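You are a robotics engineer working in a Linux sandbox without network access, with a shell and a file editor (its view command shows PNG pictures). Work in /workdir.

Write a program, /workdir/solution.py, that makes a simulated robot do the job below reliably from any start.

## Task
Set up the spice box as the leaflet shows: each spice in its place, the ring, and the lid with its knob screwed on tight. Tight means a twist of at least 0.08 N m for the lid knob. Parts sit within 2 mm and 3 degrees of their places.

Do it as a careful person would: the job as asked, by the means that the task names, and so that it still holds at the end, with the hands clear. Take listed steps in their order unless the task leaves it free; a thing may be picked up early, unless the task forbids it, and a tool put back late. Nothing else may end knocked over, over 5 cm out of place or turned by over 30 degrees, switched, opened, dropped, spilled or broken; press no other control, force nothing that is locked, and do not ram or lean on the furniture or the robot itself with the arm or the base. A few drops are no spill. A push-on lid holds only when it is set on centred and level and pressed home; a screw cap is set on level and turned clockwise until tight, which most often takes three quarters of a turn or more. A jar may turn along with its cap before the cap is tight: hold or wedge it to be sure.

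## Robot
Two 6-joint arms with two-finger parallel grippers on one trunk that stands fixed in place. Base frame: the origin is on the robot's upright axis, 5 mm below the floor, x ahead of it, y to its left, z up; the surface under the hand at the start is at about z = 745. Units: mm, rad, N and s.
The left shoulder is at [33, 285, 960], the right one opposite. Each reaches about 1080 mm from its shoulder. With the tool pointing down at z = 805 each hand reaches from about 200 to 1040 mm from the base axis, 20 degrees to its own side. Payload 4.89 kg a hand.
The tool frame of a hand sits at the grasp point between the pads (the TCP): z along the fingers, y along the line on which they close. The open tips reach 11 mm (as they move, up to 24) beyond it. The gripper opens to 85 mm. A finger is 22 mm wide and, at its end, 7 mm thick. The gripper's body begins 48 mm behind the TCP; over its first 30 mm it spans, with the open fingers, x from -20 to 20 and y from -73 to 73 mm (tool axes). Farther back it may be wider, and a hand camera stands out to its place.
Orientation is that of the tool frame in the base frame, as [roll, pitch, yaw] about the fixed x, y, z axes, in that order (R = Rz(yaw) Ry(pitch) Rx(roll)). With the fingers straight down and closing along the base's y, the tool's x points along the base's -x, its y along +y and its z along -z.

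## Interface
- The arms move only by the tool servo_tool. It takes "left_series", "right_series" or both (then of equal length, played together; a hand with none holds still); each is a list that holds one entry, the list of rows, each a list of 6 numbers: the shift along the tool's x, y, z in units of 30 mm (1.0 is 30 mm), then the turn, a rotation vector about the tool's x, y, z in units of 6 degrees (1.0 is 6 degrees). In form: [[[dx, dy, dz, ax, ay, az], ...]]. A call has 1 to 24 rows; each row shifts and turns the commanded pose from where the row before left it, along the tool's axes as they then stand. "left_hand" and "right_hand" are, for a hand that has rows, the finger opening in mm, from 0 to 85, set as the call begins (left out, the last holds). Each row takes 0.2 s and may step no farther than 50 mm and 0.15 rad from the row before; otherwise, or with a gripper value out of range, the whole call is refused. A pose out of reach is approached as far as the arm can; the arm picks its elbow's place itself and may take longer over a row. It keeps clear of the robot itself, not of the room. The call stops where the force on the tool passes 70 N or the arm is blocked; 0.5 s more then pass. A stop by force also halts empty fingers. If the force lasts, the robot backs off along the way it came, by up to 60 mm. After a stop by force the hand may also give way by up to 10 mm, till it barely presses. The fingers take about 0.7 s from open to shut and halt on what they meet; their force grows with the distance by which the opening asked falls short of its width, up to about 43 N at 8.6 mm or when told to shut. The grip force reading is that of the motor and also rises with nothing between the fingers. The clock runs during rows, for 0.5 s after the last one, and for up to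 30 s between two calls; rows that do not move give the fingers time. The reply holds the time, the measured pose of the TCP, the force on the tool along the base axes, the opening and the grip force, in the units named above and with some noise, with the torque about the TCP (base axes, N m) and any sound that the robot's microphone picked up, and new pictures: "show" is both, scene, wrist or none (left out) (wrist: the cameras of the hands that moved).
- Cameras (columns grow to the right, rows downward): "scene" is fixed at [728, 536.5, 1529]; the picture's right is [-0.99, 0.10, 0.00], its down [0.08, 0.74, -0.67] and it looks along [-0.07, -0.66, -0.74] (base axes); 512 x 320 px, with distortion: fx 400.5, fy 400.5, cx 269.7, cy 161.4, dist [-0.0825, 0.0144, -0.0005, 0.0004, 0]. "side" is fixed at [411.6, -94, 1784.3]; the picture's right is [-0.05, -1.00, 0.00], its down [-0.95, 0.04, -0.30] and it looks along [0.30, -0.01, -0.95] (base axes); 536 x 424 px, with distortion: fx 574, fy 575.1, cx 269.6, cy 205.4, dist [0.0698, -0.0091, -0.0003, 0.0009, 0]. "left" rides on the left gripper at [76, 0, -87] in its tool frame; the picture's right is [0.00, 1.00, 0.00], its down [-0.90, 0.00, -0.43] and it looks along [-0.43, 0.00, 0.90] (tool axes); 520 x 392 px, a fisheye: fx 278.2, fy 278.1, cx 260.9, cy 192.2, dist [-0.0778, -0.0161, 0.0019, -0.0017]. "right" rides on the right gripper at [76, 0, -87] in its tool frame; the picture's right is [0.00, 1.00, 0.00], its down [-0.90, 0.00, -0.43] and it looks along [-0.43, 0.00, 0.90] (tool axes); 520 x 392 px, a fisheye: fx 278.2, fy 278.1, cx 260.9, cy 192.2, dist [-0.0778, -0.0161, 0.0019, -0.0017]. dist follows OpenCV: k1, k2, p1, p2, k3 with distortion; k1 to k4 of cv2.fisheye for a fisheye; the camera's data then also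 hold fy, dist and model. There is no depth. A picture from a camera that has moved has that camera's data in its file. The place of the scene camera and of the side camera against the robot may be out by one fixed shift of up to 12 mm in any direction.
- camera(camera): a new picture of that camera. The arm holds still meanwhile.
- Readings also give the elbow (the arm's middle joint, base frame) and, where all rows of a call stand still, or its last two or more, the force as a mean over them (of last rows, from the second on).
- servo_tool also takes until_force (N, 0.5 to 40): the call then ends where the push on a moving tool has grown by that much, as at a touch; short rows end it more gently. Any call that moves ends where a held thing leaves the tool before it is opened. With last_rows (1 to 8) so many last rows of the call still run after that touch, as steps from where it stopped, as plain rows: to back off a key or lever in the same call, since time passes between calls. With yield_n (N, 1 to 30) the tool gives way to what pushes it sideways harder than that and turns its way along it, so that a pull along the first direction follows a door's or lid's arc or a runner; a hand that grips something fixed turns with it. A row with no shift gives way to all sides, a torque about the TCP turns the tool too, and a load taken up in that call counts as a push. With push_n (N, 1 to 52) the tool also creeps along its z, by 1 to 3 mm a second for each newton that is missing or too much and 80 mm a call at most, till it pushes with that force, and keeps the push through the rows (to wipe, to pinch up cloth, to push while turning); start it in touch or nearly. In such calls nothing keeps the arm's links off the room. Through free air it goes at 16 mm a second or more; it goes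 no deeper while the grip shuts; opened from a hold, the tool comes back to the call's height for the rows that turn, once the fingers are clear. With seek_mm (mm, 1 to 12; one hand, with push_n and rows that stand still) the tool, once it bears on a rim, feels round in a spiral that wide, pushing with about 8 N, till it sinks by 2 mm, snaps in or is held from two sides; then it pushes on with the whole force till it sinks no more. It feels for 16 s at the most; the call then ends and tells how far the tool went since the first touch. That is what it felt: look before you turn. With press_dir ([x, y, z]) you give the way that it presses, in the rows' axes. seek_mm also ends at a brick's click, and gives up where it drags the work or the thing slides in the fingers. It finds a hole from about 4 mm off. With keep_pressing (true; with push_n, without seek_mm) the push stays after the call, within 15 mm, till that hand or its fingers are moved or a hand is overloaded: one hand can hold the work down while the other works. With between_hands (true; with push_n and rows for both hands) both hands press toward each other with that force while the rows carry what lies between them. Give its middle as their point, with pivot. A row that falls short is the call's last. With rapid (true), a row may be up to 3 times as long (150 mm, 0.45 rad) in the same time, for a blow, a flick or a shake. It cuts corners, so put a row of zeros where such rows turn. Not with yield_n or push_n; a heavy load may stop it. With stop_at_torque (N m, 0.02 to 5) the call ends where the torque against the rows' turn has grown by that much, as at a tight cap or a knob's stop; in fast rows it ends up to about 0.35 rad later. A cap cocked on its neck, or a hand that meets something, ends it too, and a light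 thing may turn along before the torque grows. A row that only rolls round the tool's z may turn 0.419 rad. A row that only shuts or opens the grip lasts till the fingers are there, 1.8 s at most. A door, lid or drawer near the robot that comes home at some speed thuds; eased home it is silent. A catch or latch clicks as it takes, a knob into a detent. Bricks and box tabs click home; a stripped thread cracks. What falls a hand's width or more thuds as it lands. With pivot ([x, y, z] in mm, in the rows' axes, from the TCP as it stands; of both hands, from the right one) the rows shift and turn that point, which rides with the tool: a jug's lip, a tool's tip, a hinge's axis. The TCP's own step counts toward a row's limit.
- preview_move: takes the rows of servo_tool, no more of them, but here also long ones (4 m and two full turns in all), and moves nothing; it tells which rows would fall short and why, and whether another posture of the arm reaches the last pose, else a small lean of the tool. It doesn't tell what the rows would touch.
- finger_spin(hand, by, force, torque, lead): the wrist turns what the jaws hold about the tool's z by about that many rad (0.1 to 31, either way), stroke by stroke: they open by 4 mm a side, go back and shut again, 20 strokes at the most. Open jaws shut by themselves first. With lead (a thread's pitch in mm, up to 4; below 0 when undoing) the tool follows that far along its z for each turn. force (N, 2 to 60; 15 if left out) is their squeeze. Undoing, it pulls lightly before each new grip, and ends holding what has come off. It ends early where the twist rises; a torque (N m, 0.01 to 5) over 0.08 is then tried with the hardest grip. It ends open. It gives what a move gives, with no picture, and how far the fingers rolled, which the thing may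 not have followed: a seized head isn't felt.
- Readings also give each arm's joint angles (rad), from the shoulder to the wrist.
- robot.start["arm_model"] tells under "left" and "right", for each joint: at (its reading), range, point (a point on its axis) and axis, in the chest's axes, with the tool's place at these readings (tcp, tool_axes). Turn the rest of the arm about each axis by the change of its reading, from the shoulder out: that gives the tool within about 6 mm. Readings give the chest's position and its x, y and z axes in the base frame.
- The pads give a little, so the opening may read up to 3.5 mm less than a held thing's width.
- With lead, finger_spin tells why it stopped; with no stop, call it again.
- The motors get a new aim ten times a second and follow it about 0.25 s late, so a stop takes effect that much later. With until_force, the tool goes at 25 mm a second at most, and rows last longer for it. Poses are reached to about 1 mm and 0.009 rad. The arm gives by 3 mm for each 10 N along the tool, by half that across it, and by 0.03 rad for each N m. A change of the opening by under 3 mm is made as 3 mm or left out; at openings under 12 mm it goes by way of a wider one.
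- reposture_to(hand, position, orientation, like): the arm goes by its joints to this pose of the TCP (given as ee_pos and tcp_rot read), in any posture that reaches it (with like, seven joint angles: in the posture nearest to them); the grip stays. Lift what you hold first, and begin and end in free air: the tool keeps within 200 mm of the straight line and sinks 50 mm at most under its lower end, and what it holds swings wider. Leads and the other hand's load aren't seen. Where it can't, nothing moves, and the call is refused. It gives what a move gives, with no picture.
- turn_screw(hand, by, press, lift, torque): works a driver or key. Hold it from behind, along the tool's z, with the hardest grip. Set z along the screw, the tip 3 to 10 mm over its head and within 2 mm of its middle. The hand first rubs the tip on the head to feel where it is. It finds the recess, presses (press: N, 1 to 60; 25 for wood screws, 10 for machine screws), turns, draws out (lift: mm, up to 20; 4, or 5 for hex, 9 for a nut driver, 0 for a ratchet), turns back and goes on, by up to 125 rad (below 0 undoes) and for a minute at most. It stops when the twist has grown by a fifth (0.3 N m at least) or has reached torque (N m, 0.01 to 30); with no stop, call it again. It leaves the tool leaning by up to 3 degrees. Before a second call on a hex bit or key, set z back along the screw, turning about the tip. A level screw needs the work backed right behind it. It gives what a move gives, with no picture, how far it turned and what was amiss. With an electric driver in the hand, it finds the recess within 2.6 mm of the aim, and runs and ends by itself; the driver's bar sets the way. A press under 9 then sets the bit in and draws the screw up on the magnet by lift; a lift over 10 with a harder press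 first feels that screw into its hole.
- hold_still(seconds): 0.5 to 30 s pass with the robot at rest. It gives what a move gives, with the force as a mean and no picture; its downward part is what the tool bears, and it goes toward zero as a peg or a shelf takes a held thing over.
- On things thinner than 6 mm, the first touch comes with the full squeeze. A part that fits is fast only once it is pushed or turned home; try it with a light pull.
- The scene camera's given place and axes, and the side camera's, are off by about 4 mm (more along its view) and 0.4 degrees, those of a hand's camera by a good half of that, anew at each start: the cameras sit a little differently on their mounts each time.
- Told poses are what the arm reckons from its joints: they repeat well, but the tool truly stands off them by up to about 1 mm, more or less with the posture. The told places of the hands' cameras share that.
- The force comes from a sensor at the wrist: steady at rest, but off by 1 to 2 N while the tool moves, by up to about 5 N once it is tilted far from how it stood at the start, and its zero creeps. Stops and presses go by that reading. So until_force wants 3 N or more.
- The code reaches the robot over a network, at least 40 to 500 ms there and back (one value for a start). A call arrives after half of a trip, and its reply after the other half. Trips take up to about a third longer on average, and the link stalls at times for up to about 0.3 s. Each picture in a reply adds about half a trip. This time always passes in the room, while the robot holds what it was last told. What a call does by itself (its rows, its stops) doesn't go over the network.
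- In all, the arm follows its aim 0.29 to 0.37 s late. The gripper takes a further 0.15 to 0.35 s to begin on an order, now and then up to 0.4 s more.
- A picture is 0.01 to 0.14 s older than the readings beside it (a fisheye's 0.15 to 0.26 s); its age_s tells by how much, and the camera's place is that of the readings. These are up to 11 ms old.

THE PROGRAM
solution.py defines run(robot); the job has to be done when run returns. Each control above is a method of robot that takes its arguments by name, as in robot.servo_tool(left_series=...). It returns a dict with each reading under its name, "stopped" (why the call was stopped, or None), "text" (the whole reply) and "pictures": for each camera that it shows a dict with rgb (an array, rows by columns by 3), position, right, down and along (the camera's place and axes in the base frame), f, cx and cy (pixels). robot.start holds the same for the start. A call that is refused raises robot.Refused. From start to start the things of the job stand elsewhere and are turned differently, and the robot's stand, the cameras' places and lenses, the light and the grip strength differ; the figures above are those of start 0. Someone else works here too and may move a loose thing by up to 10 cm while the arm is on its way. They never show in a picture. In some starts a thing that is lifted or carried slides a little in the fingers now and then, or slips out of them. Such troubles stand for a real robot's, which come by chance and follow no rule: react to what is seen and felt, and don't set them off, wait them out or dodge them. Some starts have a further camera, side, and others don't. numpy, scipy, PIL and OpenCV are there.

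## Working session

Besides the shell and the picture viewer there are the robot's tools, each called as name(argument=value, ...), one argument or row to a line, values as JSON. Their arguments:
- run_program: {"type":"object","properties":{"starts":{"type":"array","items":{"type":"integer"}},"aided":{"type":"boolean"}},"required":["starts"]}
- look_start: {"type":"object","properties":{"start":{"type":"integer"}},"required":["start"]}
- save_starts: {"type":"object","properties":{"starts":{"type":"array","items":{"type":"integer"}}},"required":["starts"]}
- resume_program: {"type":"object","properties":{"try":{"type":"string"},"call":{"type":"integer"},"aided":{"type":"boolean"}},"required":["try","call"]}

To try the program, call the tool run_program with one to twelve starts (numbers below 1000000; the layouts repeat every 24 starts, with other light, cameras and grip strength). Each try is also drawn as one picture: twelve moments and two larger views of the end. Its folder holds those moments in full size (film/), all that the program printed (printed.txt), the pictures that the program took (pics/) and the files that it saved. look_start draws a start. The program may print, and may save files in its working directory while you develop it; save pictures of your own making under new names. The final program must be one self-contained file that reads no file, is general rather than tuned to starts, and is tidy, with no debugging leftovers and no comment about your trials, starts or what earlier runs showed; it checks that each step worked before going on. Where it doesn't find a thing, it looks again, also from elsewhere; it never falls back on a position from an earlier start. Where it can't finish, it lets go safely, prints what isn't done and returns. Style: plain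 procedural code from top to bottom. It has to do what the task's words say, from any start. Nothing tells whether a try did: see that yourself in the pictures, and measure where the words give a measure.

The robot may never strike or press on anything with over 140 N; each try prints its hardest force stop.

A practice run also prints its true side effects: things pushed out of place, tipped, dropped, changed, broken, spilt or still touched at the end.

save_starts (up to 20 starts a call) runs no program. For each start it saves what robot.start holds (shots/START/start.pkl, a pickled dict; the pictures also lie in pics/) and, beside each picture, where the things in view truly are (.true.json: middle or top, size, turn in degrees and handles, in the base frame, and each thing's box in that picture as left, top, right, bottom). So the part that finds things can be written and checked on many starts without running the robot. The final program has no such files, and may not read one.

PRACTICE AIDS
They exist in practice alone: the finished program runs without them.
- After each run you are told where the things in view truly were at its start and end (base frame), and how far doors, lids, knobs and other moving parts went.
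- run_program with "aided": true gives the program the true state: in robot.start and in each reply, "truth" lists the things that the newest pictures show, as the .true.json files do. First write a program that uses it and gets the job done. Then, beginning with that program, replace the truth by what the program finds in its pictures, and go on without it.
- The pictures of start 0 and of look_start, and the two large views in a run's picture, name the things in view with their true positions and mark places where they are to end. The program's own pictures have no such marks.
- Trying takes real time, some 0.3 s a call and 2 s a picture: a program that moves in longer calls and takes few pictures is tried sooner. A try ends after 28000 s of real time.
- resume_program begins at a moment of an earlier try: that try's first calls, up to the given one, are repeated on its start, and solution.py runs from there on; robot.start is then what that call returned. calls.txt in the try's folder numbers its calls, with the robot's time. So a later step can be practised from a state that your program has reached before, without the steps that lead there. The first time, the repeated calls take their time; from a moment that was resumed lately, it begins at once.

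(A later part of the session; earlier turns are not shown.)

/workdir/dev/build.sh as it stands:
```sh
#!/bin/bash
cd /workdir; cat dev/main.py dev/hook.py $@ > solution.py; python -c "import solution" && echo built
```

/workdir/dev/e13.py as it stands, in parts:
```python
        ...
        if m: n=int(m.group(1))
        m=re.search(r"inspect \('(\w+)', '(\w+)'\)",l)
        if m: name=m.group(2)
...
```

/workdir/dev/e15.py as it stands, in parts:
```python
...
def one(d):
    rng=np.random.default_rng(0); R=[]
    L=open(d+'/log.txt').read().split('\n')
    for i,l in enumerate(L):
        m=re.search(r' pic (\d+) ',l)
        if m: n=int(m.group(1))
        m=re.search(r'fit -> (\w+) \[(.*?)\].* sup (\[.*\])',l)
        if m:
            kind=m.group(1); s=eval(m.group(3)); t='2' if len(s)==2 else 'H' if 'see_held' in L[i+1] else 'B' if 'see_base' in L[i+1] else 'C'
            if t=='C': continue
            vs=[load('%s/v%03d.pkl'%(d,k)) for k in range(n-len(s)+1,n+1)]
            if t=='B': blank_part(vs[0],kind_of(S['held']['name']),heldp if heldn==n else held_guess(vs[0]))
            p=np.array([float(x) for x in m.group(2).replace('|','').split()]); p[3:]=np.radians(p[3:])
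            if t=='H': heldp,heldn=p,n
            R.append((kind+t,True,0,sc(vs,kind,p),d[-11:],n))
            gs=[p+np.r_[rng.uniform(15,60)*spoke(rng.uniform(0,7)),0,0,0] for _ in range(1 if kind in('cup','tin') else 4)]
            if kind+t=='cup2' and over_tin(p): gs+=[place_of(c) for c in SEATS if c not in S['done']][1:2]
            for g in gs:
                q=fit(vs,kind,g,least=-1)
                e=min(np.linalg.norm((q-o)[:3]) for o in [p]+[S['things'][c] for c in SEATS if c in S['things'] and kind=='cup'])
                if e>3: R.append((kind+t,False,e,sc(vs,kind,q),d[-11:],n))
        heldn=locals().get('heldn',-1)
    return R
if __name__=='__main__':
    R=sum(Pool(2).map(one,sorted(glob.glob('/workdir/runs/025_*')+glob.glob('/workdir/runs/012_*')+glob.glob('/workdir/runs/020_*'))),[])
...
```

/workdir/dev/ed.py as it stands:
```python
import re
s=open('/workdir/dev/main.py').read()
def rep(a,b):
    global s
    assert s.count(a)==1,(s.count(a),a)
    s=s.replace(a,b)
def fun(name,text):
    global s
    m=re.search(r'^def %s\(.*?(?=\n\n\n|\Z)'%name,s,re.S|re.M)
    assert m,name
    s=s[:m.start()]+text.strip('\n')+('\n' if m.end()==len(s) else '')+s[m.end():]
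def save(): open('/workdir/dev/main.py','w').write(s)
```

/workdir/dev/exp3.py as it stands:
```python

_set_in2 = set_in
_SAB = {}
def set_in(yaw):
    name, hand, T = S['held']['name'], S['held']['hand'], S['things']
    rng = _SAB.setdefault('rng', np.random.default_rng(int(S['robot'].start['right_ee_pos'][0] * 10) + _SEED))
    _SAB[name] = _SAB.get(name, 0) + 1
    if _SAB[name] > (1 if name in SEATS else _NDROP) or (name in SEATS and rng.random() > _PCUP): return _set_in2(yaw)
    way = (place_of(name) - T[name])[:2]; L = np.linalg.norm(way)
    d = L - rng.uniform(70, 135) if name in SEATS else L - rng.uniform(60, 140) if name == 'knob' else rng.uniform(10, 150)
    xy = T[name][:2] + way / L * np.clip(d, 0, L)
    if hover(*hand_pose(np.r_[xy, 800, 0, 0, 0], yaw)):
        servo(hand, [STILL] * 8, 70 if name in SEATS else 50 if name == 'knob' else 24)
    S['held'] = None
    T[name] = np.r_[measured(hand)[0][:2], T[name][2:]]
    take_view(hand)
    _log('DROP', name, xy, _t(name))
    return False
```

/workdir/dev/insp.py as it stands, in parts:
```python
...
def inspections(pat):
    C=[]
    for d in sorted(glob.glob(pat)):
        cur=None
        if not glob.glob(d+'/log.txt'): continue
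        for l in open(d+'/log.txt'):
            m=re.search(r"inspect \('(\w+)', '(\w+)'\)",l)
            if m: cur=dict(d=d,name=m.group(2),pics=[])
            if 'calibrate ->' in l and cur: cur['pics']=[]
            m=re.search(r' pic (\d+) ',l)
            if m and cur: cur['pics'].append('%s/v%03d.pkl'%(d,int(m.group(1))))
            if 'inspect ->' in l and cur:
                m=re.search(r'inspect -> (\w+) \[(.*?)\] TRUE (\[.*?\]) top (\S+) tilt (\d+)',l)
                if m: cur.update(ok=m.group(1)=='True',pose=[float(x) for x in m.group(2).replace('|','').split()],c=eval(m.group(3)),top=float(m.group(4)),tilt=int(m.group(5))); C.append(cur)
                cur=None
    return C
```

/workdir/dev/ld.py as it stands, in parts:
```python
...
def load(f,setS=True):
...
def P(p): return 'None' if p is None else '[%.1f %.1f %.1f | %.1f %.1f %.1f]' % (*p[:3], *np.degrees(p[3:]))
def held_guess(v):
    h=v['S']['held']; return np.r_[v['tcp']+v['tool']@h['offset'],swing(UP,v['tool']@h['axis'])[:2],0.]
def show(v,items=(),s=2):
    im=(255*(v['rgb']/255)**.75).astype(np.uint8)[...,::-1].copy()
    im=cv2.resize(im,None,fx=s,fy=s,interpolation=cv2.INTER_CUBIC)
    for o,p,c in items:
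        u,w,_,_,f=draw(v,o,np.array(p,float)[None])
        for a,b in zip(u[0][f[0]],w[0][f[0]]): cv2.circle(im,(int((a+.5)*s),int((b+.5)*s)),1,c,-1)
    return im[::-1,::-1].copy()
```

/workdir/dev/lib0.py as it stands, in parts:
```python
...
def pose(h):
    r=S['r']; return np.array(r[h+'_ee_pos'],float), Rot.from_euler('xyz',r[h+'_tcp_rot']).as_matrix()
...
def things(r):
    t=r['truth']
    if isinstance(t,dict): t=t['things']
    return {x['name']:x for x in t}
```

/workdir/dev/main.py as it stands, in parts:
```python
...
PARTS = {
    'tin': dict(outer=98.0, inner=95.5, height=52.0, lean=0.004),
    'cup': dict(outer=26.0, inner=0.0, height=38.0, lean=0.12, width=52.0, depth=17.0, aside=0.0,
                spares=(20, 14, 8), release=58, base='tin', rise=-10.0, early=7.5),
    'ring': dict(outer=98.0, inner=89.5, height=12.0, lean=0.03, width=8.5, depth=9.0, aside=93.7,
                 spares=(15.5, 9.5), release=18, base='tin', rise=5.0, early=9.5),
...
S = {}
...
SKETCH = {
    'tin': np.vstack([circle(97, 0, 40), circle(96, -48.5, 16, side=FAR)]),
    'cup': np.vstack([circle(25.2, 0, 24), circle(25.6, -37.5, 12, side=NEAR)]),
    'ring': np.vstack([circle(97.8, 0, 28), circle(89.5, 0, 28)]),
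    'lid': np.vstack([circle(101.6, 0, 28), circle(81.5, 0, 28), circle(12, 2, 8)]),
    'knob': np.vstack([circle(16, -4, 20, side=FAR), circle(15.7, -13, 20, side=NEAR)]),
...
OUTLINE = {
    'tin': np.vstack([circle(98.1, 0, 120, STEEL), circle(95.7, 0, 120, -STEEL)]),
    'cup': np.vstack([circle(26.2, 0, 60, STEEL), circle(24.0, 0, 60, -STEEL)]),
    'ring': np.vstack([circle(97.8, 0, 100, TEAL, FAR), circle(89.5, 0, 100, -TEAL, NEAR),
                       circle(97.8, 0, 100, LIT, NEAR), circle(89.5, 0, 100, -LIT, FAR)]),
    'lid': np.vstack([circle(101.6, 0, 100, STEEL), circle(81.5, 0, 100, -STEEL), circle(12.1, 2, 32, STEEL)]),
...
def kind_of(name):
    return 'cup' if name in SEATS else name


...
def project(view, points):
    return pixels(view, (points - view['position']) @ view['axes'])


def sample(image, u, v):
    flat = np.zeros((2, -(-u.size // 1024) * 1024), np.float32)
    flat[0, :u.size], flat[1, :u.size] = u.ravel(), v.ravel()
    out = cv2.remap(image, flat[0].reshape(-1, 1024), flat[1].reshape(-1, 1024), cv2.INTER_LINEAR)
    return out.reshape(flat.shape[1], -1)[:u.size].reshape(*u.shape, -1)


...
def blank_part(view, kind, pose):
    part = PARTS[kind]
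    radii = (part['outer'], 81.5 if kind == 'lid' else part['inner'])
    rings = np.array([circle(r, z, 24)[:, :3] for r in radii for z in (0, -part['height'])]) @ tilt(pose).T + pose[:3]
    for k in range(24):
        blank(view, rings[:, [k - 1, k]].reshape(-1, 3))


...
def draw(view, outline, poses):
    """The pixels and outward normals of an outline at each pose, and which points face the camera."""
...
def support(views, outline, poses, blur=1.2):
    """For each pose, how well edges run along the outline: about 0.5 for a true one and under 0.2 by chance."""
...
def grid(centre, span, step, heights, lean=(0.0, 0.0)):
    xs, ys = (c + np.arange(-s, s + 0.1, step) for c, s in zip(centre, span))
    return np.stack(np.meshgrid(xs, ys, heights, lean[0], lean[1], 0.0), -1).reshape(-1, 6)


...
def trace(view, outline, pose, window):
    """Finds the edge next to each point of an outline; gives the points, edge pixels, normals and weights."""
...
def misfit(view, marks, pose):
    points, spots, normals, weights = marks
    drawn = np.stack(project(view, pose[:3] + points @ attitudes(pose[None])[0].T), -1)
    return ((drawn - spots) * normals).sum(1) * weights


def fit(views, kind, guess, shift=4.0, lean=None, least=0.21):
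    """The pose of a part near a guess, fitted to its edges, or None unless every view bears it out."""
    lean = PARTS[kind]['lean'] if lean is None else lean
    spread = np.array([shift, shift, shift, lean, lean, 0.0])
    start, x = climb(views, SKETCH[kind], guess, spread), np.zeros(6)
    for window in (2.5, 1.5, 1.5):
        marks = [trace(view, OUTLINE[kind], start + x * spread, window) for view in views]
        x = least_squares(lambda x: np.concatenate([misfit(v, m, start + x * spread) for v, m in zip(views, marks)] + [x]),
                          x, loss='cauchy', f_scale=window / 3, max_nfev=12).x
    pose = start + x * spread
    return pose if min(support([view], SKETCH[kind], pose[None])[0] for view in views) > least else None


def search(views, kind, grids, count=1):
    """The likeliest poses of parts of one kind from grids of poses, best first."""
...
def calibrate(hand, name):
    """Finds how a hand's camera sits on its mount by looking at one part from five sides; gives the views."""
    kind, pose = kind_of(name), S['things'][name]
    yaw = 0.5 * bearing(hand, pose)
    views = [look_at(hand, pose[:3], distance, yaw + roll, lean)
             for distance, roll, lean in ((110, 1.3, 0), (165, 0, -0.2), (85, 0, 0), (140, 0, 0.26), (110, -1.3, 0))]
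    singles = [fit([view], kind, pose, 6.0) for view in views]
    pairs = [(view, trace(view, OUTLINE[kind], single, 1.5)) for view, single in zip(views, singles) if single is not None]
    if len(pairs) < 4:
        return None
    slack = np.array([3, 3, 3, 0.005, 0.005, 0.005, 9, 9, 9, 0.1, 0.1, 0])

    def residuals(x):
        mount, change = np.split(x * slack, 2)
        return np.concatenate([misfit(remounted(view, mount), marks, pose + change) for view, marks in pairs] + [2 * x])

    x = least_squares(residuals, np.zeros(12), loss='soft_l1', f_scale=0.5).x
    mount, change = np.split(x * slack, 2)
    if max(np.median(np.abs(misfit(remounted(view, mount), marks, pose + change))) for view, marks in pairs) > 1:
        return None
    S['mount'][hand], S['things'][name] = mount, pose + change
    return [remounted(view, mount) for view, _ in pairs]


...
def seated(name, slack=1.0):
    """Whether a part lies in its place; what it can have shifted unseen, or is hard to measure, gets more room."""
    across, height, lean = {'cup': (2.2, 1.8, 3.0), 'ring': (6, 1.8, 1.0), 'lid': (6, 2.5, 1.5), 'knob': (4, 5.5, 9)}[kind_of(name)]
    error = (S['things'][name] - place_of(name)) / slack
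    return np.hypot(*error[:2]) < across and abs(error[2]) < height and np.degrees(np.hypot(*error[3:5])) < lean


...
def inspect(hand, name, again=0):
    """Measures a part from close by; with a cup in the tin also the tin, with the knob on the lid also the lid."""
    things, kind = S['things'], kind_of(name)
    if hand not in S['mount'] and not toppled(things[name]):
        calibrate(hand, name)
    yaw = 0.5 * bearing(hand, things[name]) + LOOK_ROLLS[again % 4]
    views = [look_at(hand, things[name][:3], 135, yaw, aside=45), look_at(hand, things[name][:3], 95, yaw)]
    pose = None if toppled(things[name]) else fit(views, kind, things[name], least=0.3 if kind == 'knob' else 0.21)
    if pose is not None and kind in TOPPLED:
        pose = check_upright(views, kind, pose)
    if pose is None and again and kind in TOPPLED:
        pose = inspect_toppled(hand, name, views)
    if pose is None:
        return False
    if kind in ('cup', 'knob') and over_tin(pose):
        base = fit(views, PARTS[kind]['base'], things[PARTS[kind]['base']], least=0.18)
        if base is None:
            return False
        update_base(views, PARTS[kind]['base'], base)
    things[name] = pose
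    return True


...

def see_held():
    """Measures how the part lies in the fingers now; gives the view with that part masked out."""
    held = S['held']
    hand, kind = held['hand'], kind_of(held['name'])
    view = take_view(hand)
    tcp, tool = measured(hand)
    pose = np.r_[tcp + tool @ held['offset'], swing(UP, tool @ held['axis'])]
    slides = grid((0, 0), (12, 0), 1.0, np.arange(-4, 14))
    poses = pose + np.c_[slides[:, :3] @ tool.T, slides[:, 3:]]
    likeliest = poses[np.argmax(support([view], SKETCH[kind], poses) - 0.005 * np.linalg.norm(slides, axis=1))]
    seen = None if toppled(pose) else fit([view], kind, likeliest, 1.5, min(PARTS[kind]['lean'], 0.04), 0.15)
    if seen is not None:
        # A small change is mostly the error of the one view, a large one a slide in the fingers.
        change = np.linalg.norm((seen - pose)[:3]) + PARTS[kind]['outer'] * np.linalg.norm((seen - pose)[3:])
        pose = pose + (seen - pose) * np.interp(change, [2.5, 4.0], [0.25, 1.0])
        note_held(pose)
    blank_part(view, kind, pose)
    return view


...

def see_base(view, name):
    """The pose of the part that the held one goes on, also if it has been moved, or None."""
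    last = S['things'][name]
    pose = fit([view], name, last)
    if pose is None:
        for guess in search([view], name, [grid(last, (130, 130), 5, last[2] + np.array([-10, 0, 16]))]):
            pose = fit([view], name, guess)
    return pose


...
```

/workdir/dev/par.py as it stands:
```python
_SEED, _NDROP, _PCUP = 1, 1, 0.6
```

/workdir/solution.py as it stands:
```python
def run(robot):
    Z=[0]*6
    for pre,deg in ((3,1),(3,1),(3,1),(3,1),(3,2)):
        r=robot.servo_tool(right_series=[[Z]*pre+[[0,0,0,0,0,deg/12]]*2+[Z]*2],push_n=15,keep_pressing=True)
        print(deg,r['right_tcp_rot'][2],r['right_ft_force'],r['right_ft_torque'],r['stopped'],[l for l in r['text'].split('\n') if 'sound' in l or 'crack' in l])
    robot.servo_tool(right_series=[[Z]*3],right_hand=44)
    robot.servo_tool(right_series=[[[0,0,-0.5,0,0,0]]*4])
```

```bash
cd /workdir/dev && python - <<'E'
from ed import *
rep('''def fit(views, kind, guess, shift=4.0, lean=None, least=0.21):''','''def credit(view, kind, pose):
    """The support of a fitted pose plus the share of its outline that lies right on an edge: over 1 for a clear view."""
    u, v, _, _, facing = draw(view, OUTLINE[kind], pose[None])
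    marks = trace(view, OUTLINE[kind], pose, 1.5)
    expected = (facing * (0.3 + 0.7 * sample(view['free'], u, v)[..., 0])).sum() + 1e-6
    return support([view], SKETCH[kind], pose[None])[0] + (np.abs(misfit(view, marks, pose)) < 0.8 * marks[3]).sum() / expected


def fit(views, kind, guess, least, shift=4.0, lean=None):''')
rep("return pose if min(support([view], SKETCH[kind], pose[None])[0] for view in views) > least else None","return pose if min(credit(view, kind, pose) for view in views) > least else None")
rep("fit([view], kind, pose, 6.0)","fit([view], kind, pose, 0.7, 6.0)")
rep("fit(views, kind, things[name], least=0.3 if kind == 'knob' else 0.21)","fit(views, kind, things[name], 0.84)")
rep("things[PARTS[kind]['base']], least=0.18)","things[PARTS[kind]['base']], 0.55)")
rep("fit([view], kind, likeliest, 1.5, min(PARTS[kind]['lean'], 0.04), 0.15)","fit([view], kind, likeliest, 0.45, 1.5, min(PARTS[kind]['lean'], 0.04))")
fun('see_base','''
def see_base(view, name):
    """The pose of the part that the held one goes on, also if it has been moved, or None."""
    last = S['things'][name]
    guesses = [last] + search([view], name, [grid(last, (130, 130), 5, last[2] + np.array([-10, 0, 16]))])
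    poses = [pose for pose in (fit([view], name, guess, 0.6) for guess in guesses) if pose is not None]
    return max(poses, key=lambda pose: credit(view, name, pose), default=None)
''')
save()
E
grep -n "fit(" main.py | grep -v misfit; cat > e17.py <<'E'
# replay every logged inspection fit and base fit with the current code; report changed decisions
import re,glob,sys,time
from ld import *
from multiprocessing import Pool
def pp(s):
    p=np.array([float(x) for x in s.replace('|','').split()]); p[3:]=np.radians(p[3:]); return p
def one(d):
    out=[]; C=[]; B=[]
    if not glob.glob(d+'/log.txt'): return out,C,B
    L=open(d+'/log.txt').read().split('\n'); cal=False; insp=None; hp=None
    for i,l in enumerate(L):
        m=re.search(r' pic (\d+) ',l)
        if m: n=int(m.group(1)); hp=None
        if 'calibrate (' in l: cal=True; k0=n if i>3 else 0; j=0
        if 'calibrate ->' in l: cal=False
        if re.search(r"inspect \(",l): insp=True
        m=re.search(r'fit -> (\w+) (None|\[(.*?)\]) from \[(.*?)\]',l)
        if m:
            kind=m.group(1); g=pp(m.group(4))
            if cal:
                v=load('%s/v%03d.pkl'%(d,n-4+j)); j+=1
                if m.group(3): C.append(credit(v,kind,pp(m.group(3))))
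            elif insp:
                insp=False
                vs=[load('%s/v%03d.pkl'%(d,k)) for k in (n-1,n)]
                q=fit(vs,kind,g,-1); c=min(credit(v,kind,q) for v in vs)
                if (c>0.84)!=(m.group(2)!='None'):
                    t=next(x for x in L[i:] if 'inspect ->' in x)
                    out.append('%s %d %s now %s %.2f | %s'%(d[-11:],n,kind,P(q),c,t.split('->')[1][:130]))
            elif 'see_held' in L[i+1] and m.group(3): hp=pp(m.group(3))
        m=re.search(r'see_base -> (\w+) (None|\[(.*?)\])',l)
        if m and '025_' in d:
            v=load('%s/v%03d.pkl'%(d,n)); k=kind_of(S['held']['name']); blank_part(v,k,held_guess(v) if hp is None else hp)
            t=time.time(); q=see_base(v,PARTS[k]['base']); t=time.time()-t
            if q is None or not m.group(3): out.append('base %s %d %s was %s'%(d[-11:],n,P(q),m.group(2)))
            else: B.append(np.r_[np.abs(q-pp(m.group(3)))[:3],t])
    return out,C,B
if __name__=='__main__':
    R=Pool(2).map(one,sorted(sum([glob.glob('/workdir/runs/%s_*'%k) for k in ('013','014','016','017','018','019','020','021','024','025')],[])),1)
    for o,_,_ in R:
        for l in o: print(l)
    print(np.percentile(sum([r[1] for r in R],[]),[0,2,10,50])); print(np.percentile(sum([r[2] for r in R],[]),[50,90,100],axis=0))
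E
time python e17.py
```

```text
391:def fit(views, kind, guess, least, shift=4.0, lean=None):
588:    singles = [fit([view], kind, pose, 0.7, 6.0) for view in views]
702:    pose = None if toppled(things[name]) else fit(views, kind, things[name], 0.84)
710:        base = fit(views, PARTS[kind]['base'], things[PARTS[kind]['base']], 0.55)
817:    seen = None if toppled(pose) else fit([view], kind, likeliest, 0.45, 1.5, min(PARTS[kind]['lean'], 0.04))
885:    poses = [pose for pose in (fit([view], name, guess, 0.6) for guess in guesses) if pose is not None]
014_start51 74 cup now [604.5 -13.1 791.8 | -33.7 -8.6 0.0] 0.78 |  True [604.5 -13.1 791.8 | -33.7 -8.6 0.0] TRUE [608.0, -23.0, 776.0] top 812.0 tilt 33 yaw -24.0
014_start51 130 cup now [595.9 -133.6 755.7 | -4.3 3.7 0.0] 0.60 |  True [595.9 -133.6 755.7 | -4.3 3.7 0.0] TRUE [660.0, -140.0, 770.0] top 789.0 tilt 0 yaw 63.0
014_start52 71 cup now [843.0 -345.3 889.8 | 20.8 -5.2 0.0] 0.00 |  True [846.2 -331.5 796.2 | 0.3 -0.5 0.0] TRUE [846.0, -331.0, 777.0] top 796.0 tilt 0 yaw 72.0
014_start54 29 tin now [666.2 -140.2 796.7 | 0.3 0.2 -6.3] 0.69 |  True [698.7 -126.2 780.6 | 26.3 -86.6 0.0] TRUE [714.0, -120.0, 786.0] top 822.0 tilt 90 yaw 108.0
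019_start34 30 cup now [748.2 83.0 784.4 | -3.0 4.9 0.0] 0.83 |  True [748.2 83.0 784.4 | -3.0 4.9 0.0] TRUE [747.0, 83.0, 769.0] top 788.0 tilt 180 yaw -133.0
019_start34 44 cup now [812.7 -253.9 783.3 | 3.5 1.1 0.0] 0.81 |  True [812.7 -253.9 783.3 | 3.5 1.1 0.0] TRUE [811.0, -253.0, 769.0] top 788.0 tilt 180 yaw 152.0
019_start34 58 cup now [639.1 156.3 784.9 | -2.6 4.9 0.0] 0.78 |  True [639.1 156.3 784.9 | -2.6 4.9 0.0] TRUE [638.0, 156.0, 769.0] top 788.0 tilt 180 yaw -16.0
019_start34 73 cup now [856.6 -388.9 784.0 | -1.1 1.5 0.0] 0.80 |  True [856.6 -388.9 784.0 | -1.1 1.5 0.0] TRUE [856.0, -389.0, 769.0] top 788.0 tilt 180 yaw 22.0
019_start51 42 cup now [643.9 132.7 780.9 | 0.9 7.1 0.0] 0.82 |  True [643.9 132.7 780.9 | 0.9 7.1 0.0] TRUE [643.0, 133.0, 766.0] top 785.0 tilt 180 yaw 170.0
019_start51 69 cup now [801.5 -455.4 780.8 | 3.1 5.2 0.0] 0.83 |  True [801.5 -455.4 780.8 | 3.1 5.2 0.0] TRUE [800.0, -455.0, 766.0] top 785.0 tilt 180 yaw 68.0
019_start51 79 knob now [729.0 -305.9 762.8 | 0.0 0.0 0.0] 1.14 |  False [730.0 -306.0 760.0 | 0.0 0.0 0.0] TRUE [730.0, -306.0, 760.0] top 774.0 tilt 180 yaw -114.0
019_start58 29 cup now [615.1 152.0 784.6 | 1.2 6.9 0.0] 0.79 |  True [615.1 152.0 784.6 | 1.2 6.9 0.0] TRUE [614.0, 152.0, 769.0] top 788.0 tilt 180 yaw -39.0
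019_start58 72 cup now [853.1 -382.4 783.1 | 0.2 0.6 0.0] 0.74 |  True [853.1 -382.4 783.1 | 0.2 0.6 0.0] TRUE [852.0, -382.0, 769.0] top 788.0 tilt 180 yaw 40.0
020_start61 218 knob now [810.1 -44.6 780.3 | 0.0 0.0 0.0] 0.86 |  False [809.9 -44.6 781.0 | 0.0 0.0 0.0] TRUE [810.0, -44.0, 768.0] top 781.0 tilt 0 yaw 109.0
020_start61 350 knob now [810.3 -44.6 780.1 | 0.0 0.0 0.0] 0.86 |  False [809.9 -44.6 781.0 | 0.0 0.0 0.0] TRUE [810.0, -44.0, 768.0] top 781.0 tilt 0 yaw 109.0
020_start63 28 cup now [685.0 -142.8 791.2 | 1.1 -2.3 -2.3] 0.90 |  False [684.0 -143.6 792.6 | 0.0 -0.2 -2.3] TRUE [685.0, -144.0, 774.0] top 793.0 tilt 0 yaw 92.0
020_start63 166 knob now [716.0 31.2 775.3 | 0.0 0.0 0.0] 0.73 |  False [720.2 15.3 777.4 | 0.0 0.0 0.0] TRUE [717.0, 33.0, 765.0] top 790.0 tilt 69 yaw 26.0
020_start64 78 tin now [674.2 -134.1 805.9 | 0.0 -0.1 2.7] 0.59 |  True [715.2 -117.9 792.5 | -40.4 -62.6 0.0] TRUE [730.0, -127.0, 788.0] top 829.0 tilt 72 yaw 78.0
020_start65 109 cup now [679.6 -7.7 883.1 | 11.7 -17.6 0.0] 0.22 |  True [690.6 -0.6 791.8 | 0.3 -0.5 0.0] TRUE [691.0, -1.0, 773.0] top 792.0 tilt 0 yaw 28.0
base 025_start76 51 [680.0 -170.4 809.5 | -0.1 -0.1 9.2] was None
base 025_start76 57 [680.0 -169.9 809.4 | 0.0 0.0 9.2] was None
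[0.93 1.02 1.14 1.32]
[[0.04 0.03 0.03 0.27]
 [0.11 0.11 0.07 0.3 ]
 [1.03 0.79 0.33 0.45]]
real	1m39.251s
user	2m55.457s
sys	0m4.561s
```

```bash
cd /workdir/dev && python - <<'E'
from ed import *
rep("fit(views, kind, things[name], 0.84)","fit(views, kind, things[name], 0.7 if again else 0.84)")
save()
from ld import *
ims=[]
for d,n in (('020_start63',28),('025_start74',26),('025_start76',20)):
    vs=[load('/workdir/runs/%s/v%03d.pkl'%(d,k)) for k in (n-1,n)]
    q=fit(vs,'cup',S['things']['salt'],0); print(P(q-S['things']['salt']),[credit(v,'cup',q) for v in vs])
    col=[]
    for v in vs:
        im=show(v,[(SKETCH['cup'],q,(0,0,255))],3); u,w=project(v,q[:3]); u=im.shape[1]-int(u*3); w=im.shape[0]-int(w*3)
        col.append(im[w-150:w+190,u-190:u+190])
    ims.append(np.vstack(col))
cv2.imwrite('a.png',np.hstack(ims))
E
grep -h "seated -> salt" ../runs/025_*/log.txt ../runs/020_*/log.txt ../runs/012_*/log.txt -B1 | grep -A1 "inspect ->" | grep "seated -> salt" | awk '{gsub(/\[/,""); if (($8)^2+($9)^2<36) print $6,$8,$9,$10,$12,$13}' | tr '\n' ';'
```

```text
[1.0 0.8 -1.4 | 1.0 -2.1 -0.0] [np.float64(0.9012647844299009), np.float64(0.9124074117305934)]
[0.5 -0.3 0.2 | 0.0 -0.6 -0.0] [np.float64(1.1266742231570837), np.float64(1.0099263906918798)]
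[0.2 -0.0 0.4 | 0.1 -1.0 0.0] [np.float64(1.0011676891720243), np.float64(1.0609552656131653)]
True 0.2 0.1 0.1 0.5 -0.8;True 0.2 -0.1 0.7 0.3 -0.1;True -0.1 -0.4 0.9 0.3 0.1;True -0.2 -0.7 0.5 0.2 -0.7;True 0.2 0.5 0.9 -0.2 -0.0;True 0.3 -0.2 1.7 -0.4 0.4;True 0.3 -0.3 0.7 0.4 -0.2;True 0.3 0.5 0.4 0.2 -0.7;False -1.9 -0.7 5.5 5.0 -11.7;True 0.6 -0.3 0.2 -0.0 -0.7;True 0.5 0.0 -0.1 0.4 -1.1;True 0.4 0.2 0.2 0.1 -1.0;True 0.4 -0.0 1.1 -0.2 0.0;True 0.8 -0.0 -0.9 0.5 -2.1;True -0.7 0.0 0.4 0.1 -0.5;True 0.0 0.1 1.3 0.1 0.3;True 0.6 0.0 -0.6 0.3 -1.4;True 0.1 0.5 0.7 0.1 -0.5;False -0.2 0.1 1.9 -0.2 1.1;True 0.2 -0.1 -0.1 0.3 -1.1;True -0.5 0.7 -0.1 0.5 -1.2;True 0.1 -0.0 1.4 0.3 0.7;True 0.6 -0.5 -0.3 0.5 -1.0;True -0.3 0.0 0.6 0.3 -0.4;True -0.3 -0.1 0.8 -0.2 -0.5;True 0.4 0.2 0.9 0.0 -0.2;True 0.3 -0.0 1.2 0.3 0.3;True -0.3 -0.0 0.5 0.4 -0.3;
```

View /workdir/dev/a.png

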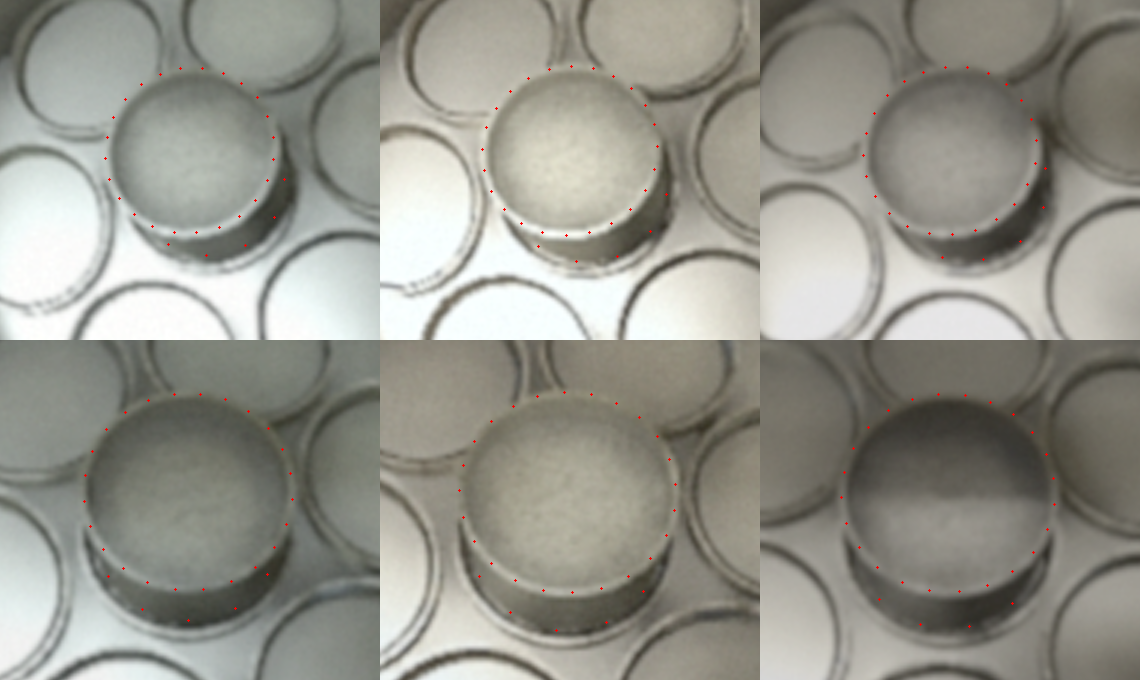

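```bash
cd /workdir; cat > dev/e18.py <<'E'
import re,glob,numpy as np
np.set_printoptions(precision=2,suppress=True,linewidth=200)
T={}
for f in sorted(glob.glob('runs/0[12]*/log.txt')):
    L=open(f).read().split('\n')
    for i,l in enumerate(L):
        m=re.search(r'feel -> left (\S+)',l)
        if m: left=float(m.group(1))
        m=re.search(r'seated -> (\w+) (\w+) err \[(.*)\]',l)
        if m and ('inspect ->' in L[i-1] or 'seated -> lid' in L[i-1]):
            e=np.array([float(x) for x in m.group(3).replace('|','').split()]); r=[np.hypot(*e[:2]),e[2],np.hypot(*e[3:5])]
            k=m.group(1) if m.group(1) in('ring','lid','knob','salt') else 'cup'
            if m.group(2)=='True': T.setdefault(k,[]).append(r)
            elif r[0]<10: print(f[5:-8],m.group(1),np.array(r),left,L[i-1].split('TRUE')[-1][:50] if 'TRUE' in L[i-1] else '')
for k,v in T.items(): print(k,len(v),*np.percentile(v,[0,5,50,95,100],axis=0).T)
E
python dev/e18.py
```

```text
012_start51 coriander [ 1.5   6.1  14.18] 6.2  [600.0, -133.0, 775.0] top 801.0 tilt 14 yaw 76.0
020_start65 salt [0.22 1.9  1.12] 5.3  [716.0, -168.0, 777.0] top 796.0 tilt 0 yaw -1.0
025_start74 salt [ 2.02  5.5  12.72] 41.8 
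salt 34 [0.1  0.13 0.42 0.79 0.86] [-0.9  -0.4   0.65  1.33  1.7 ] [0.14 0.2  0.52 1.35 2.16]
cup 189 [0.1  0.22 0.63 1.05 1.52] [-1.4 -0.2  0.6  1.2  1.8] [0.   0.1  0.5  1.29 2.57]
ring 31 [0.22 0.25 0.61 1.08 1.22] [-0.9  -0.75 -0.4   0.2   0.6 ] [0.   0.05 0.14 0.32 0.36]
lid 50 [0.1  0.27 0.77 2.37 3.41] [-0.1   0.05  0.3   0.7   0.8 ] [0.   0.   0.14 0.34 0.42]
knob 52 [0.1  0.1  0.5  1.53 2.47] [-5.4  -4.62 -1.2   0.84  1.8 ] [0.   0.   0.   0.25 0.32]
```

```bash
cd /workdir/dev && python - <<'E'
from ed import *
rep("'cup': (2.2, 1.8, 3.0)","'cup': (2.6, 2.8, 4.0)")
rep("and abs(error[2]) < height and","and -2 * height < error[2] < height and")
save()
E
cd ..; for d in runs/025_* runs/012_* runs/020_*; do grep "seated -> knob True" $d/log.txt | awk '{printf "%s ", $10}'; echo -n "; "; done; echo "_SEED, _NDROP, _PCUP = 2, 1, 0.6" > dev/par.py; bash dev/build.sh dev/exp3.py dev/par.py
```

```text
-0.1 -3.0 ; 1.5 -2.8 ; -0.2 -4.0 ; -1.2 -3.8 ; 0.0 -3.7 ; 0.8 -3.0 ; 0.2 -3.0 ; 0.9 -2.7 ; -1.0 -4.4 ; -0.8 -3.8 -4.0 ; -1.2 -4.9 ; -1.2 -4.1 ; -0.5 ; -0.1 ; -0.7 ; -0.1 ; ; 1.8 ; -0.2 ; -0.5 ; -0.9 -5.4 ; ; -0.0 -3.0 ; -1.7 -5.0 ; ; 0.3 -2.8 ; built
```

run_program(
  starts=[78,79,80,81,82,83],
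  aided=true,
)

```text
start 78: the program ran to its end; ended at 1188 s after 612 calls; force stops 0; side effects: none; picture: runs/027_start78/film.png
truly, at the start (base frame, mm): spice tin middle [664.0, -138.0, 774.0], turned -96.0 degrees; salt cup middle [829.0, 67.0, 767.0], turned 159.0 degrees; turmeric cup middle [830.0, -112.0, 767.0], turned -155.0 degrees; mustard cup middle [809.0, -355.0, 767.0], turned 84.0 degrees; chilli cup middle [897.0, 167.0, 767.0], turned -111.0 degrees; coriander cup middle [831.0, -473.0, 767.0], turned 176.0 degrees; cardamom cup middle [845.0, -17.0, 767.0], turned 84.0 degrees; clove cup middle [818.0, -270.0, 767.0], turned 84.0 degrees; sealing ring middle [646.0, 99.0, 754.0], turned 82.0 degrees; glazed lid middle [620.0, -448.0, 765.0], turned -84.0 degrees; lid knob middle [796.0, -202.0, 762.0], turned 19.0 degrees; spice board middle [716.0, -144.0, 743.0], turned -96.0 degrees; spice box leaflet middle [976.0, -171.0, 871.0], turned -96.0 degrees; napkin middle [814.0, 337.0, 764.0], its own corners [[932.0, 283.0, 739.0], [813.0, 325.0, 739.0], [743.0, 289.0, 739.0], [851.0, 436.0, 741.0]], 20% lying open
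truly, at the end (base frame, mm): spice tin middle [665.0, -138.0, 774.0], turned -96.0 degrees; salt cup middle [665.0, -138.0, 771.0], turned 129.0 degrees; turmeric cup middle [729.0, -144.0, 771.0], turned -155.0 degrees; mustard cup middle [702.0, -87.0, 771.0], turned 145.0 degrees; chilli cup middle [638.0, -80.0, 771.0], turned -36.0 degrees; coriander cup middle [601.0, -132.0, 771.0], turned -103.0 degrees; cardamom cup middle [627.0, -189.0, 771.0], turned 145.0 degrees; clove cup middle [690.0, -196.0, 771.0], turned -6.0 degrees; sealing ring middle [665.0, -138.0, 799.0], turned 81.0 degrees; glazed lid middle [664.0, -139.0, 806.0], turned -89.0 degrees; lid knob middle [664.0, -139.0, 824.0], turned 107.0 degrees; pump cover middle [626.0, 574.0, 751.0], turned 84.0 degrees; bearing ring middle [710.0, 565.0, 743.0], turned 84.0 degrees
The spice box is set up.

start 79: the program ran to its end; ended at 1085 s after 581 calls; force stops 0; side effects: none; picture: runs/027_start79/film.png
truly, at the start (base frame, mm): spice tin middle [670.0, -150.0, 782.0], turned -101.0 degrees; salt cup middle [876.0, 40.0, 775.0], turned 79.0 degrees; turmeric cup middle [845.0, -127.0, 775.0], turned 79.0 degrees; mustard cup middle [798.0, -378.0, 775.0], turned 79.0 degrees; chilli cup middle [892.0, 124.0, 775.0], turned 79.0 degrees; coriander cup middle [804.0, -478.0, 775.0], turned -140.0 degrees; cardamom cup middle [861.0, -43.0, 775.0], turned 79.0 degrees; clove cup middle [813.0, -294.0, 775.0], turned 79.0 degrees; sealing ring middle [697.0, 133.0, 762.0], turned 173.0 degrees; glazed lid middle [606.0, -426.0, 772.0], turned 3.0 degrees; lid knob middle [798.0, -202.0, 769.0], turned -16.0 degrees; spice board middle [721.0, -160.0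, 751.0], turned -101.0 degrees; spice box leaflet middle [978.0, -208.0, 878.0], turned -101.0 degrees
truly, at the end (base frame, mm): spice tin middle [671.0, -150.0, 782.0], turned -101.0 degrees; salt cup middle [672.0, -150.0, 779.0], turned -117.0 degrees; turmeric cup middle [734.0, -163.0, 779.0], turned 85.0 degrees; mustard cup middle [713.0, -102.0, 779.0], turned 139.0 degrees; chilli cup middle [650.0, -89.0, 779.0], turned -27.0 degrees; coriander cup middle [608.0, -139.0, 779.0], turned -139.0 degrees; cardamom cup middle [630.0, -199.0, 779.0], turned 136.0 degrees; clove cup middle [692.0, -211.0, 779.0], turned -1.0 degrees; sealing ring middle [671.0, -150.0, 807.0], turned 173.0 degrees; glazed lid middle [672.0, -151.0, 813.0], turned 9.0 degrees; lid knob middle [672.0, -151.0, 831.0], turned -160.0 degrees; pump cover middle [690.0, 563.0, 759.0], turned 79.0 degrees
The spice box is set up.

start 80: the program ran to its end; ended at 1097 s after 591 calls; force stops 0; side effects: none; picture: runs/027_start80/film.png
truly, at the start (base frame, mm): spice tin middle [732.0, -168.0, 770.0], turned -88.0 degrees; salt cup middle [889.0, 64.0, 763.0], turned 92.0 degrees; turmeric cup middle [896.0, -106.0, 763.0], turned 92.0 degrees; mustard cup middle [907.0, -361.0, 763.0], turned 92.0 degrees; chilli cup middle [870.0, 167.0, 763.0], turned 56.0 degrees; coriander cup middle [971.0, -446.0, 760.0], turned -93.0 degrees; cardamom cup middle [879.0, -29.0, 763.0], turned 157.0 degrees; clove cup middle [903.0, -276.0, 763.0], turned 92.0 degrees; sealing ring middle [709.0, 122.0, 750.0], turned 178.0 degrees; glazed lid middle [742.0, -408.0, 760.0], turned 92.0 degrees; lid knob middle [887.0, -169.0, 757.0], turned 89.0 degrees
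truly, at the end (base frame, mm): spice tin middle [733.0, -168.0, 770.0], turned -88.0 degrees; salt cup middle [733.0, -169.0, 767.0], turned 108.0 degrees; turmeric cup middle [796.0, -165.0, 767.0], turned 142.0 degrees; mustard cup middle [762.0, -112.0, 767.0], turned 153.0 degrees; chilli cup middle [698.0, -114.0, 767.0], turned 47.0 degrees; coriander cup middle [669.0, -170.0, 767.0], turned -37.0 degrees; cardamom cup middle [704.0, -224.0, 767.0], turned -143.0 degrees; clove cup middle [768.0, -222.0, 767.0], turned 33.0 degrees; sealing ring middle [733.0, -168.0, 795.0], turned 179.0 degrees; glazed lid middle [733.0, -169.0, 801.0], turned 94.0 degrees; lid knob middle [733.0, -169.0, 819.0], turned 89.0 degrees; pump impeller middle [529.0, 538.0, 750.0], turned 111.0 degrees; pump cover middle [614.0, 539.0, 747.0], turned 91.0 degrees; bearing ring middle [699.0, 541.0, 739.0], turned 91.0 degrees; spray arm middle [526.0, 738.0, 742.0], turned -89.0 degrees
The spice box is set up.

start 81: the program ran to its end; ended at 1040 s after 509 calls; force stops 0; side effects: none; picture: runs/027_start81/film.png
truly, at the start (base frame, mm): spice tin middle [673.0, -282.0, 769.0], turned -96.0 degrees; salt cup middle [864.0, -77.0, 762.0], turned 84.0 degrees; turmeric cup middle [845.0, -246.0, 762.0], turned 84.0 degrees; mustard cup middle [816.0, -499.0, 762.0], turned 84.0 degrees; chilli cup middle [873.0, 8.0, 762.0], turned 84.0 degrees; coriander cup middle [868.0, -607.0, 758.0], turned 12.0 degrees; cardamom cup middle [854.0, -161.0, 762.0], turned 84.0 degrees; clove cup middle [826.0, -415.0, 762.0], turned 84.0 degrees; sealing ring middle [654.0, -21.0, 749.0], turned 165.0 degrees; glazed lid middle [633.0, -549.0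, 759.0], turned -103.0 degrees; lid knob middle [835.0, -330.0, 756.0], turned 84.0 degrees; napkin middle [826.0, 193.0, 758.0], its own corners [[943.0, 138.0, 733.0], [825.0, 181.0, 733.0], [755.0, 145.0, 733.0], [863.0, 291.0, 735.0]], 20% lying open; spice board middle [724.0, -287.0, 738.0], turned -96.0 degrees
truly, at the end (base frame, mm): spice tin middle [673.0, -281.0, 769.0], turned -97.0 degrees; salt cup middle [674.0, -281.0, 766.0], turned 23.0 degrees; turmeric cup middle [736.0, -288.0, 766.0], turned 83.0 degrees; mustard cup middle [712.0, -230.0, 766.0], turned 137.0 degrees; chilli cup middle [647.0, -223.0, 766.0], turned -48.0 degrees; coriander cup middle [610.0, -274.0, 766.0], turned -63.0 degrees; cardamom cup middle [635.0, -332.0, 766.0], turned 148.0 degrees; clove cup middle [698.0, -340.0, 766.0], turned 24.0 degrees; sealing ring middle [673.0, -282.0, 794.0], turned 157.0 degrees; glazed lid middle [674.0, -281.0, 800.0], turned -108.0 degrees; lid knob middle [674.0, -281.0, 818.0], turned 80.0 degrees; pump impeller middle [555.0, 440.0, 749.0], turned 104.0 degrees; pump cover middle [639.0, 431.0, 746.0], turned 84.0 degrees; spray arm middle [578.0, 639.0, 741.0], turned -96.0 degrees; bearing ring middle [724.0, 421.0, 738.0], turned 84.0 degrees; spice board middle [724.0, -287.0, 738.0], turned -96.0 degrees
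The spice box is set up.

start 82: the program ran to its end; ended at 1242 s after 586 calls; force stops 0; side effects: none; picture: runs/027_start82/film.png
truly, at the start (base frame, mm): spice tin middle [678.0, -89.0, 776.0], turned -90.0 degrees; salt cup middle [847.0, 135.0, 769.0], turned 90.0 degrees; turmeric cup middle [846.0, -35.0, 769.0], turned 90.0 degrees; mustard cup middle [844.0, -290.0, 769.0], turned 90.0 degrees; chilli cup middle [848.0, 220.0, 769.0], turned 90.0 degrees; coriander cup middle [878.0, -418.0, 769.0], turned 109.0 degrees; cardamom cup middle [847.0, 50.0, 769.0], turned 90.0 degrees; clove cup middle [830.0, -177.0, 769.0], turned -173.0 degrees; sealing ring middle [657.0, 188.0, 756.0], turned 37.0 degrees; glazed lid middle [676.0, -354.0, 767.0], turned 89.0 degrees; lid knob middle [824.0, -107.0, 764.0], turned -80.0 degrees; spice board middle [730.0, -89.0, 745.0], turned -90.0 degrees
truly, at the end (base frame, mm): spice tin middle [679.0, -88.0, 776.0], turned -90.0 degrees; salt cup middle [679.0, -88.0, 773.0], turned 41.0 degrees; turmeric cup middle [743.0, -88.0, 773.0], turned 89.0 degrees; mustard cup middle [711.0, -33.0, 773.0], turned 167.0 degrees; chilli cup middle [646.0, -33.0, 773.0], turned -68.0 degrees; coriander cup middle [614.0, -88.0, 773.0], turned 109.0 degrees; cardamom cup middle [647.0, -144.0, 773.0], turned -174.0 degrees; clove cup middle [710.0, -144.0, 773.0], turned 96.0 degrees; sealing ring middle [679.0, -88.0, 801.0], turned 37.0 degrees; glazed lid middle [679.0, -89.0, 808.0], turned 87.0 degrees; lid knob middle [679.0, -89.0, 826.0], turned -109.0 degrees; pump cover middle [571.0, 616.0, 753.0], turned 90.0 degrees; bearing ring middle [656.0, 615.0, 745.0], turned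 90.0 degrees; napkin middle [781.0, 399.0, 766.0], its own corners [[904.0, 357.0, 741.0], [782.0, 387.0, 741.0], [715.0, 344.0, 741.0], [808.0, 501.0, 743.0]], 20% lying open
The spice box is set up.

start 83: the program ran to its end; ended at 1756 s after 754 calls; force stops 0; side effects: none; picture: runs/027_start83/film.png
truly, at the start (base frame, mm): spice tin middle [631.0, -202.0, 780.0], turned -98.0 degrees; salt cup middle [829.0, -3.0, 773.0], turned 82.0 degrees; turmeric cup middle [805.0, -172.0, 773.0], turned 82.0 degrees; mustard cup middle [767.0, -424.0, 773.0], turned 82.0 degrees; chilli cup middle [855.0, 60.0, 773.0], turned 177.0 degrees; coriander cup middle [770.0, -523.0, 773.0], turned -31.0 degrees; cardamom cup middle [817.0, -88.0, 773.0], turned 82.0 degrees; clove cup middle [781.0, -353.0, 773.0], turned 68.0 degrees; sealing ring middle [669.0, 103.0, 760.0], turned -97.0 degrees; glazed lid middle [596.0, -439.0, 771.0], turned 82.0 degrees; lid knob middle [754.0, -277.0, 768.0], turned -32.0 degrees; napkin middle [793.0, 254.0, 770.0], its own corners [[910.0, 196.0, 745.0], [793.0, 242.0, 745.0], [721.0, 207.0, 745.0], [833.0, 351.0, 747.0]], 20% lying open; spice board middle [683.0, -209.0, 749.0], turned -98.0 degrees; pump cover middle [613.0, 495.0, 757.0], turned 82.0 degrees; bearing ring middle [697.0, 484.0, 749.0], turned 82.0 degrees
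truly, at the end (base frame, mm): spice tin middle [631.0, -202.0, 780.0], turned -98.0 degrees; salt cup middle [632.0, -202.0, 777.0], turned 151.0 degrees; turmeric cup middle [694.0, -210.0, 777.0], turned 74.0 degrees; mustard cup middle [671.0, -151.0, 777.0], turned -179.0 degrees; chilli cup middle [608.0, -142.0, 777.0], turned 40.0 degrees; coriander cup middle [568.0, -193.0, 777.0], turned 51.0 degrees; cardamom cup middle [592.0, -252.0, 777.0], turned 142.0 degrees; clove cup middle [655.0, -262.0, 777.0], turned 8.0 degrees; sealing ring middle [631.0, -202.0, 805.0], turned -104.0 degrees; glazed lid middle [631.0, -202.0, 812.0], turned 82.0 degrees; lid knob middle [721.0, -278.0, 768.0], turned 22.0 degrees; pump cover middle [613.0, 495.0, 757.0], turned 82.0 degrees; bearing ring middle [697.0, 484.0, 749.0], turned 82.0 degrees; spice board middle [683.0, -209.0, 749.0], turned -98.0 degrees; knurled nut middle [776.0, 473.0, 754.0], turned 82.0 degrees
Not done: knob
```

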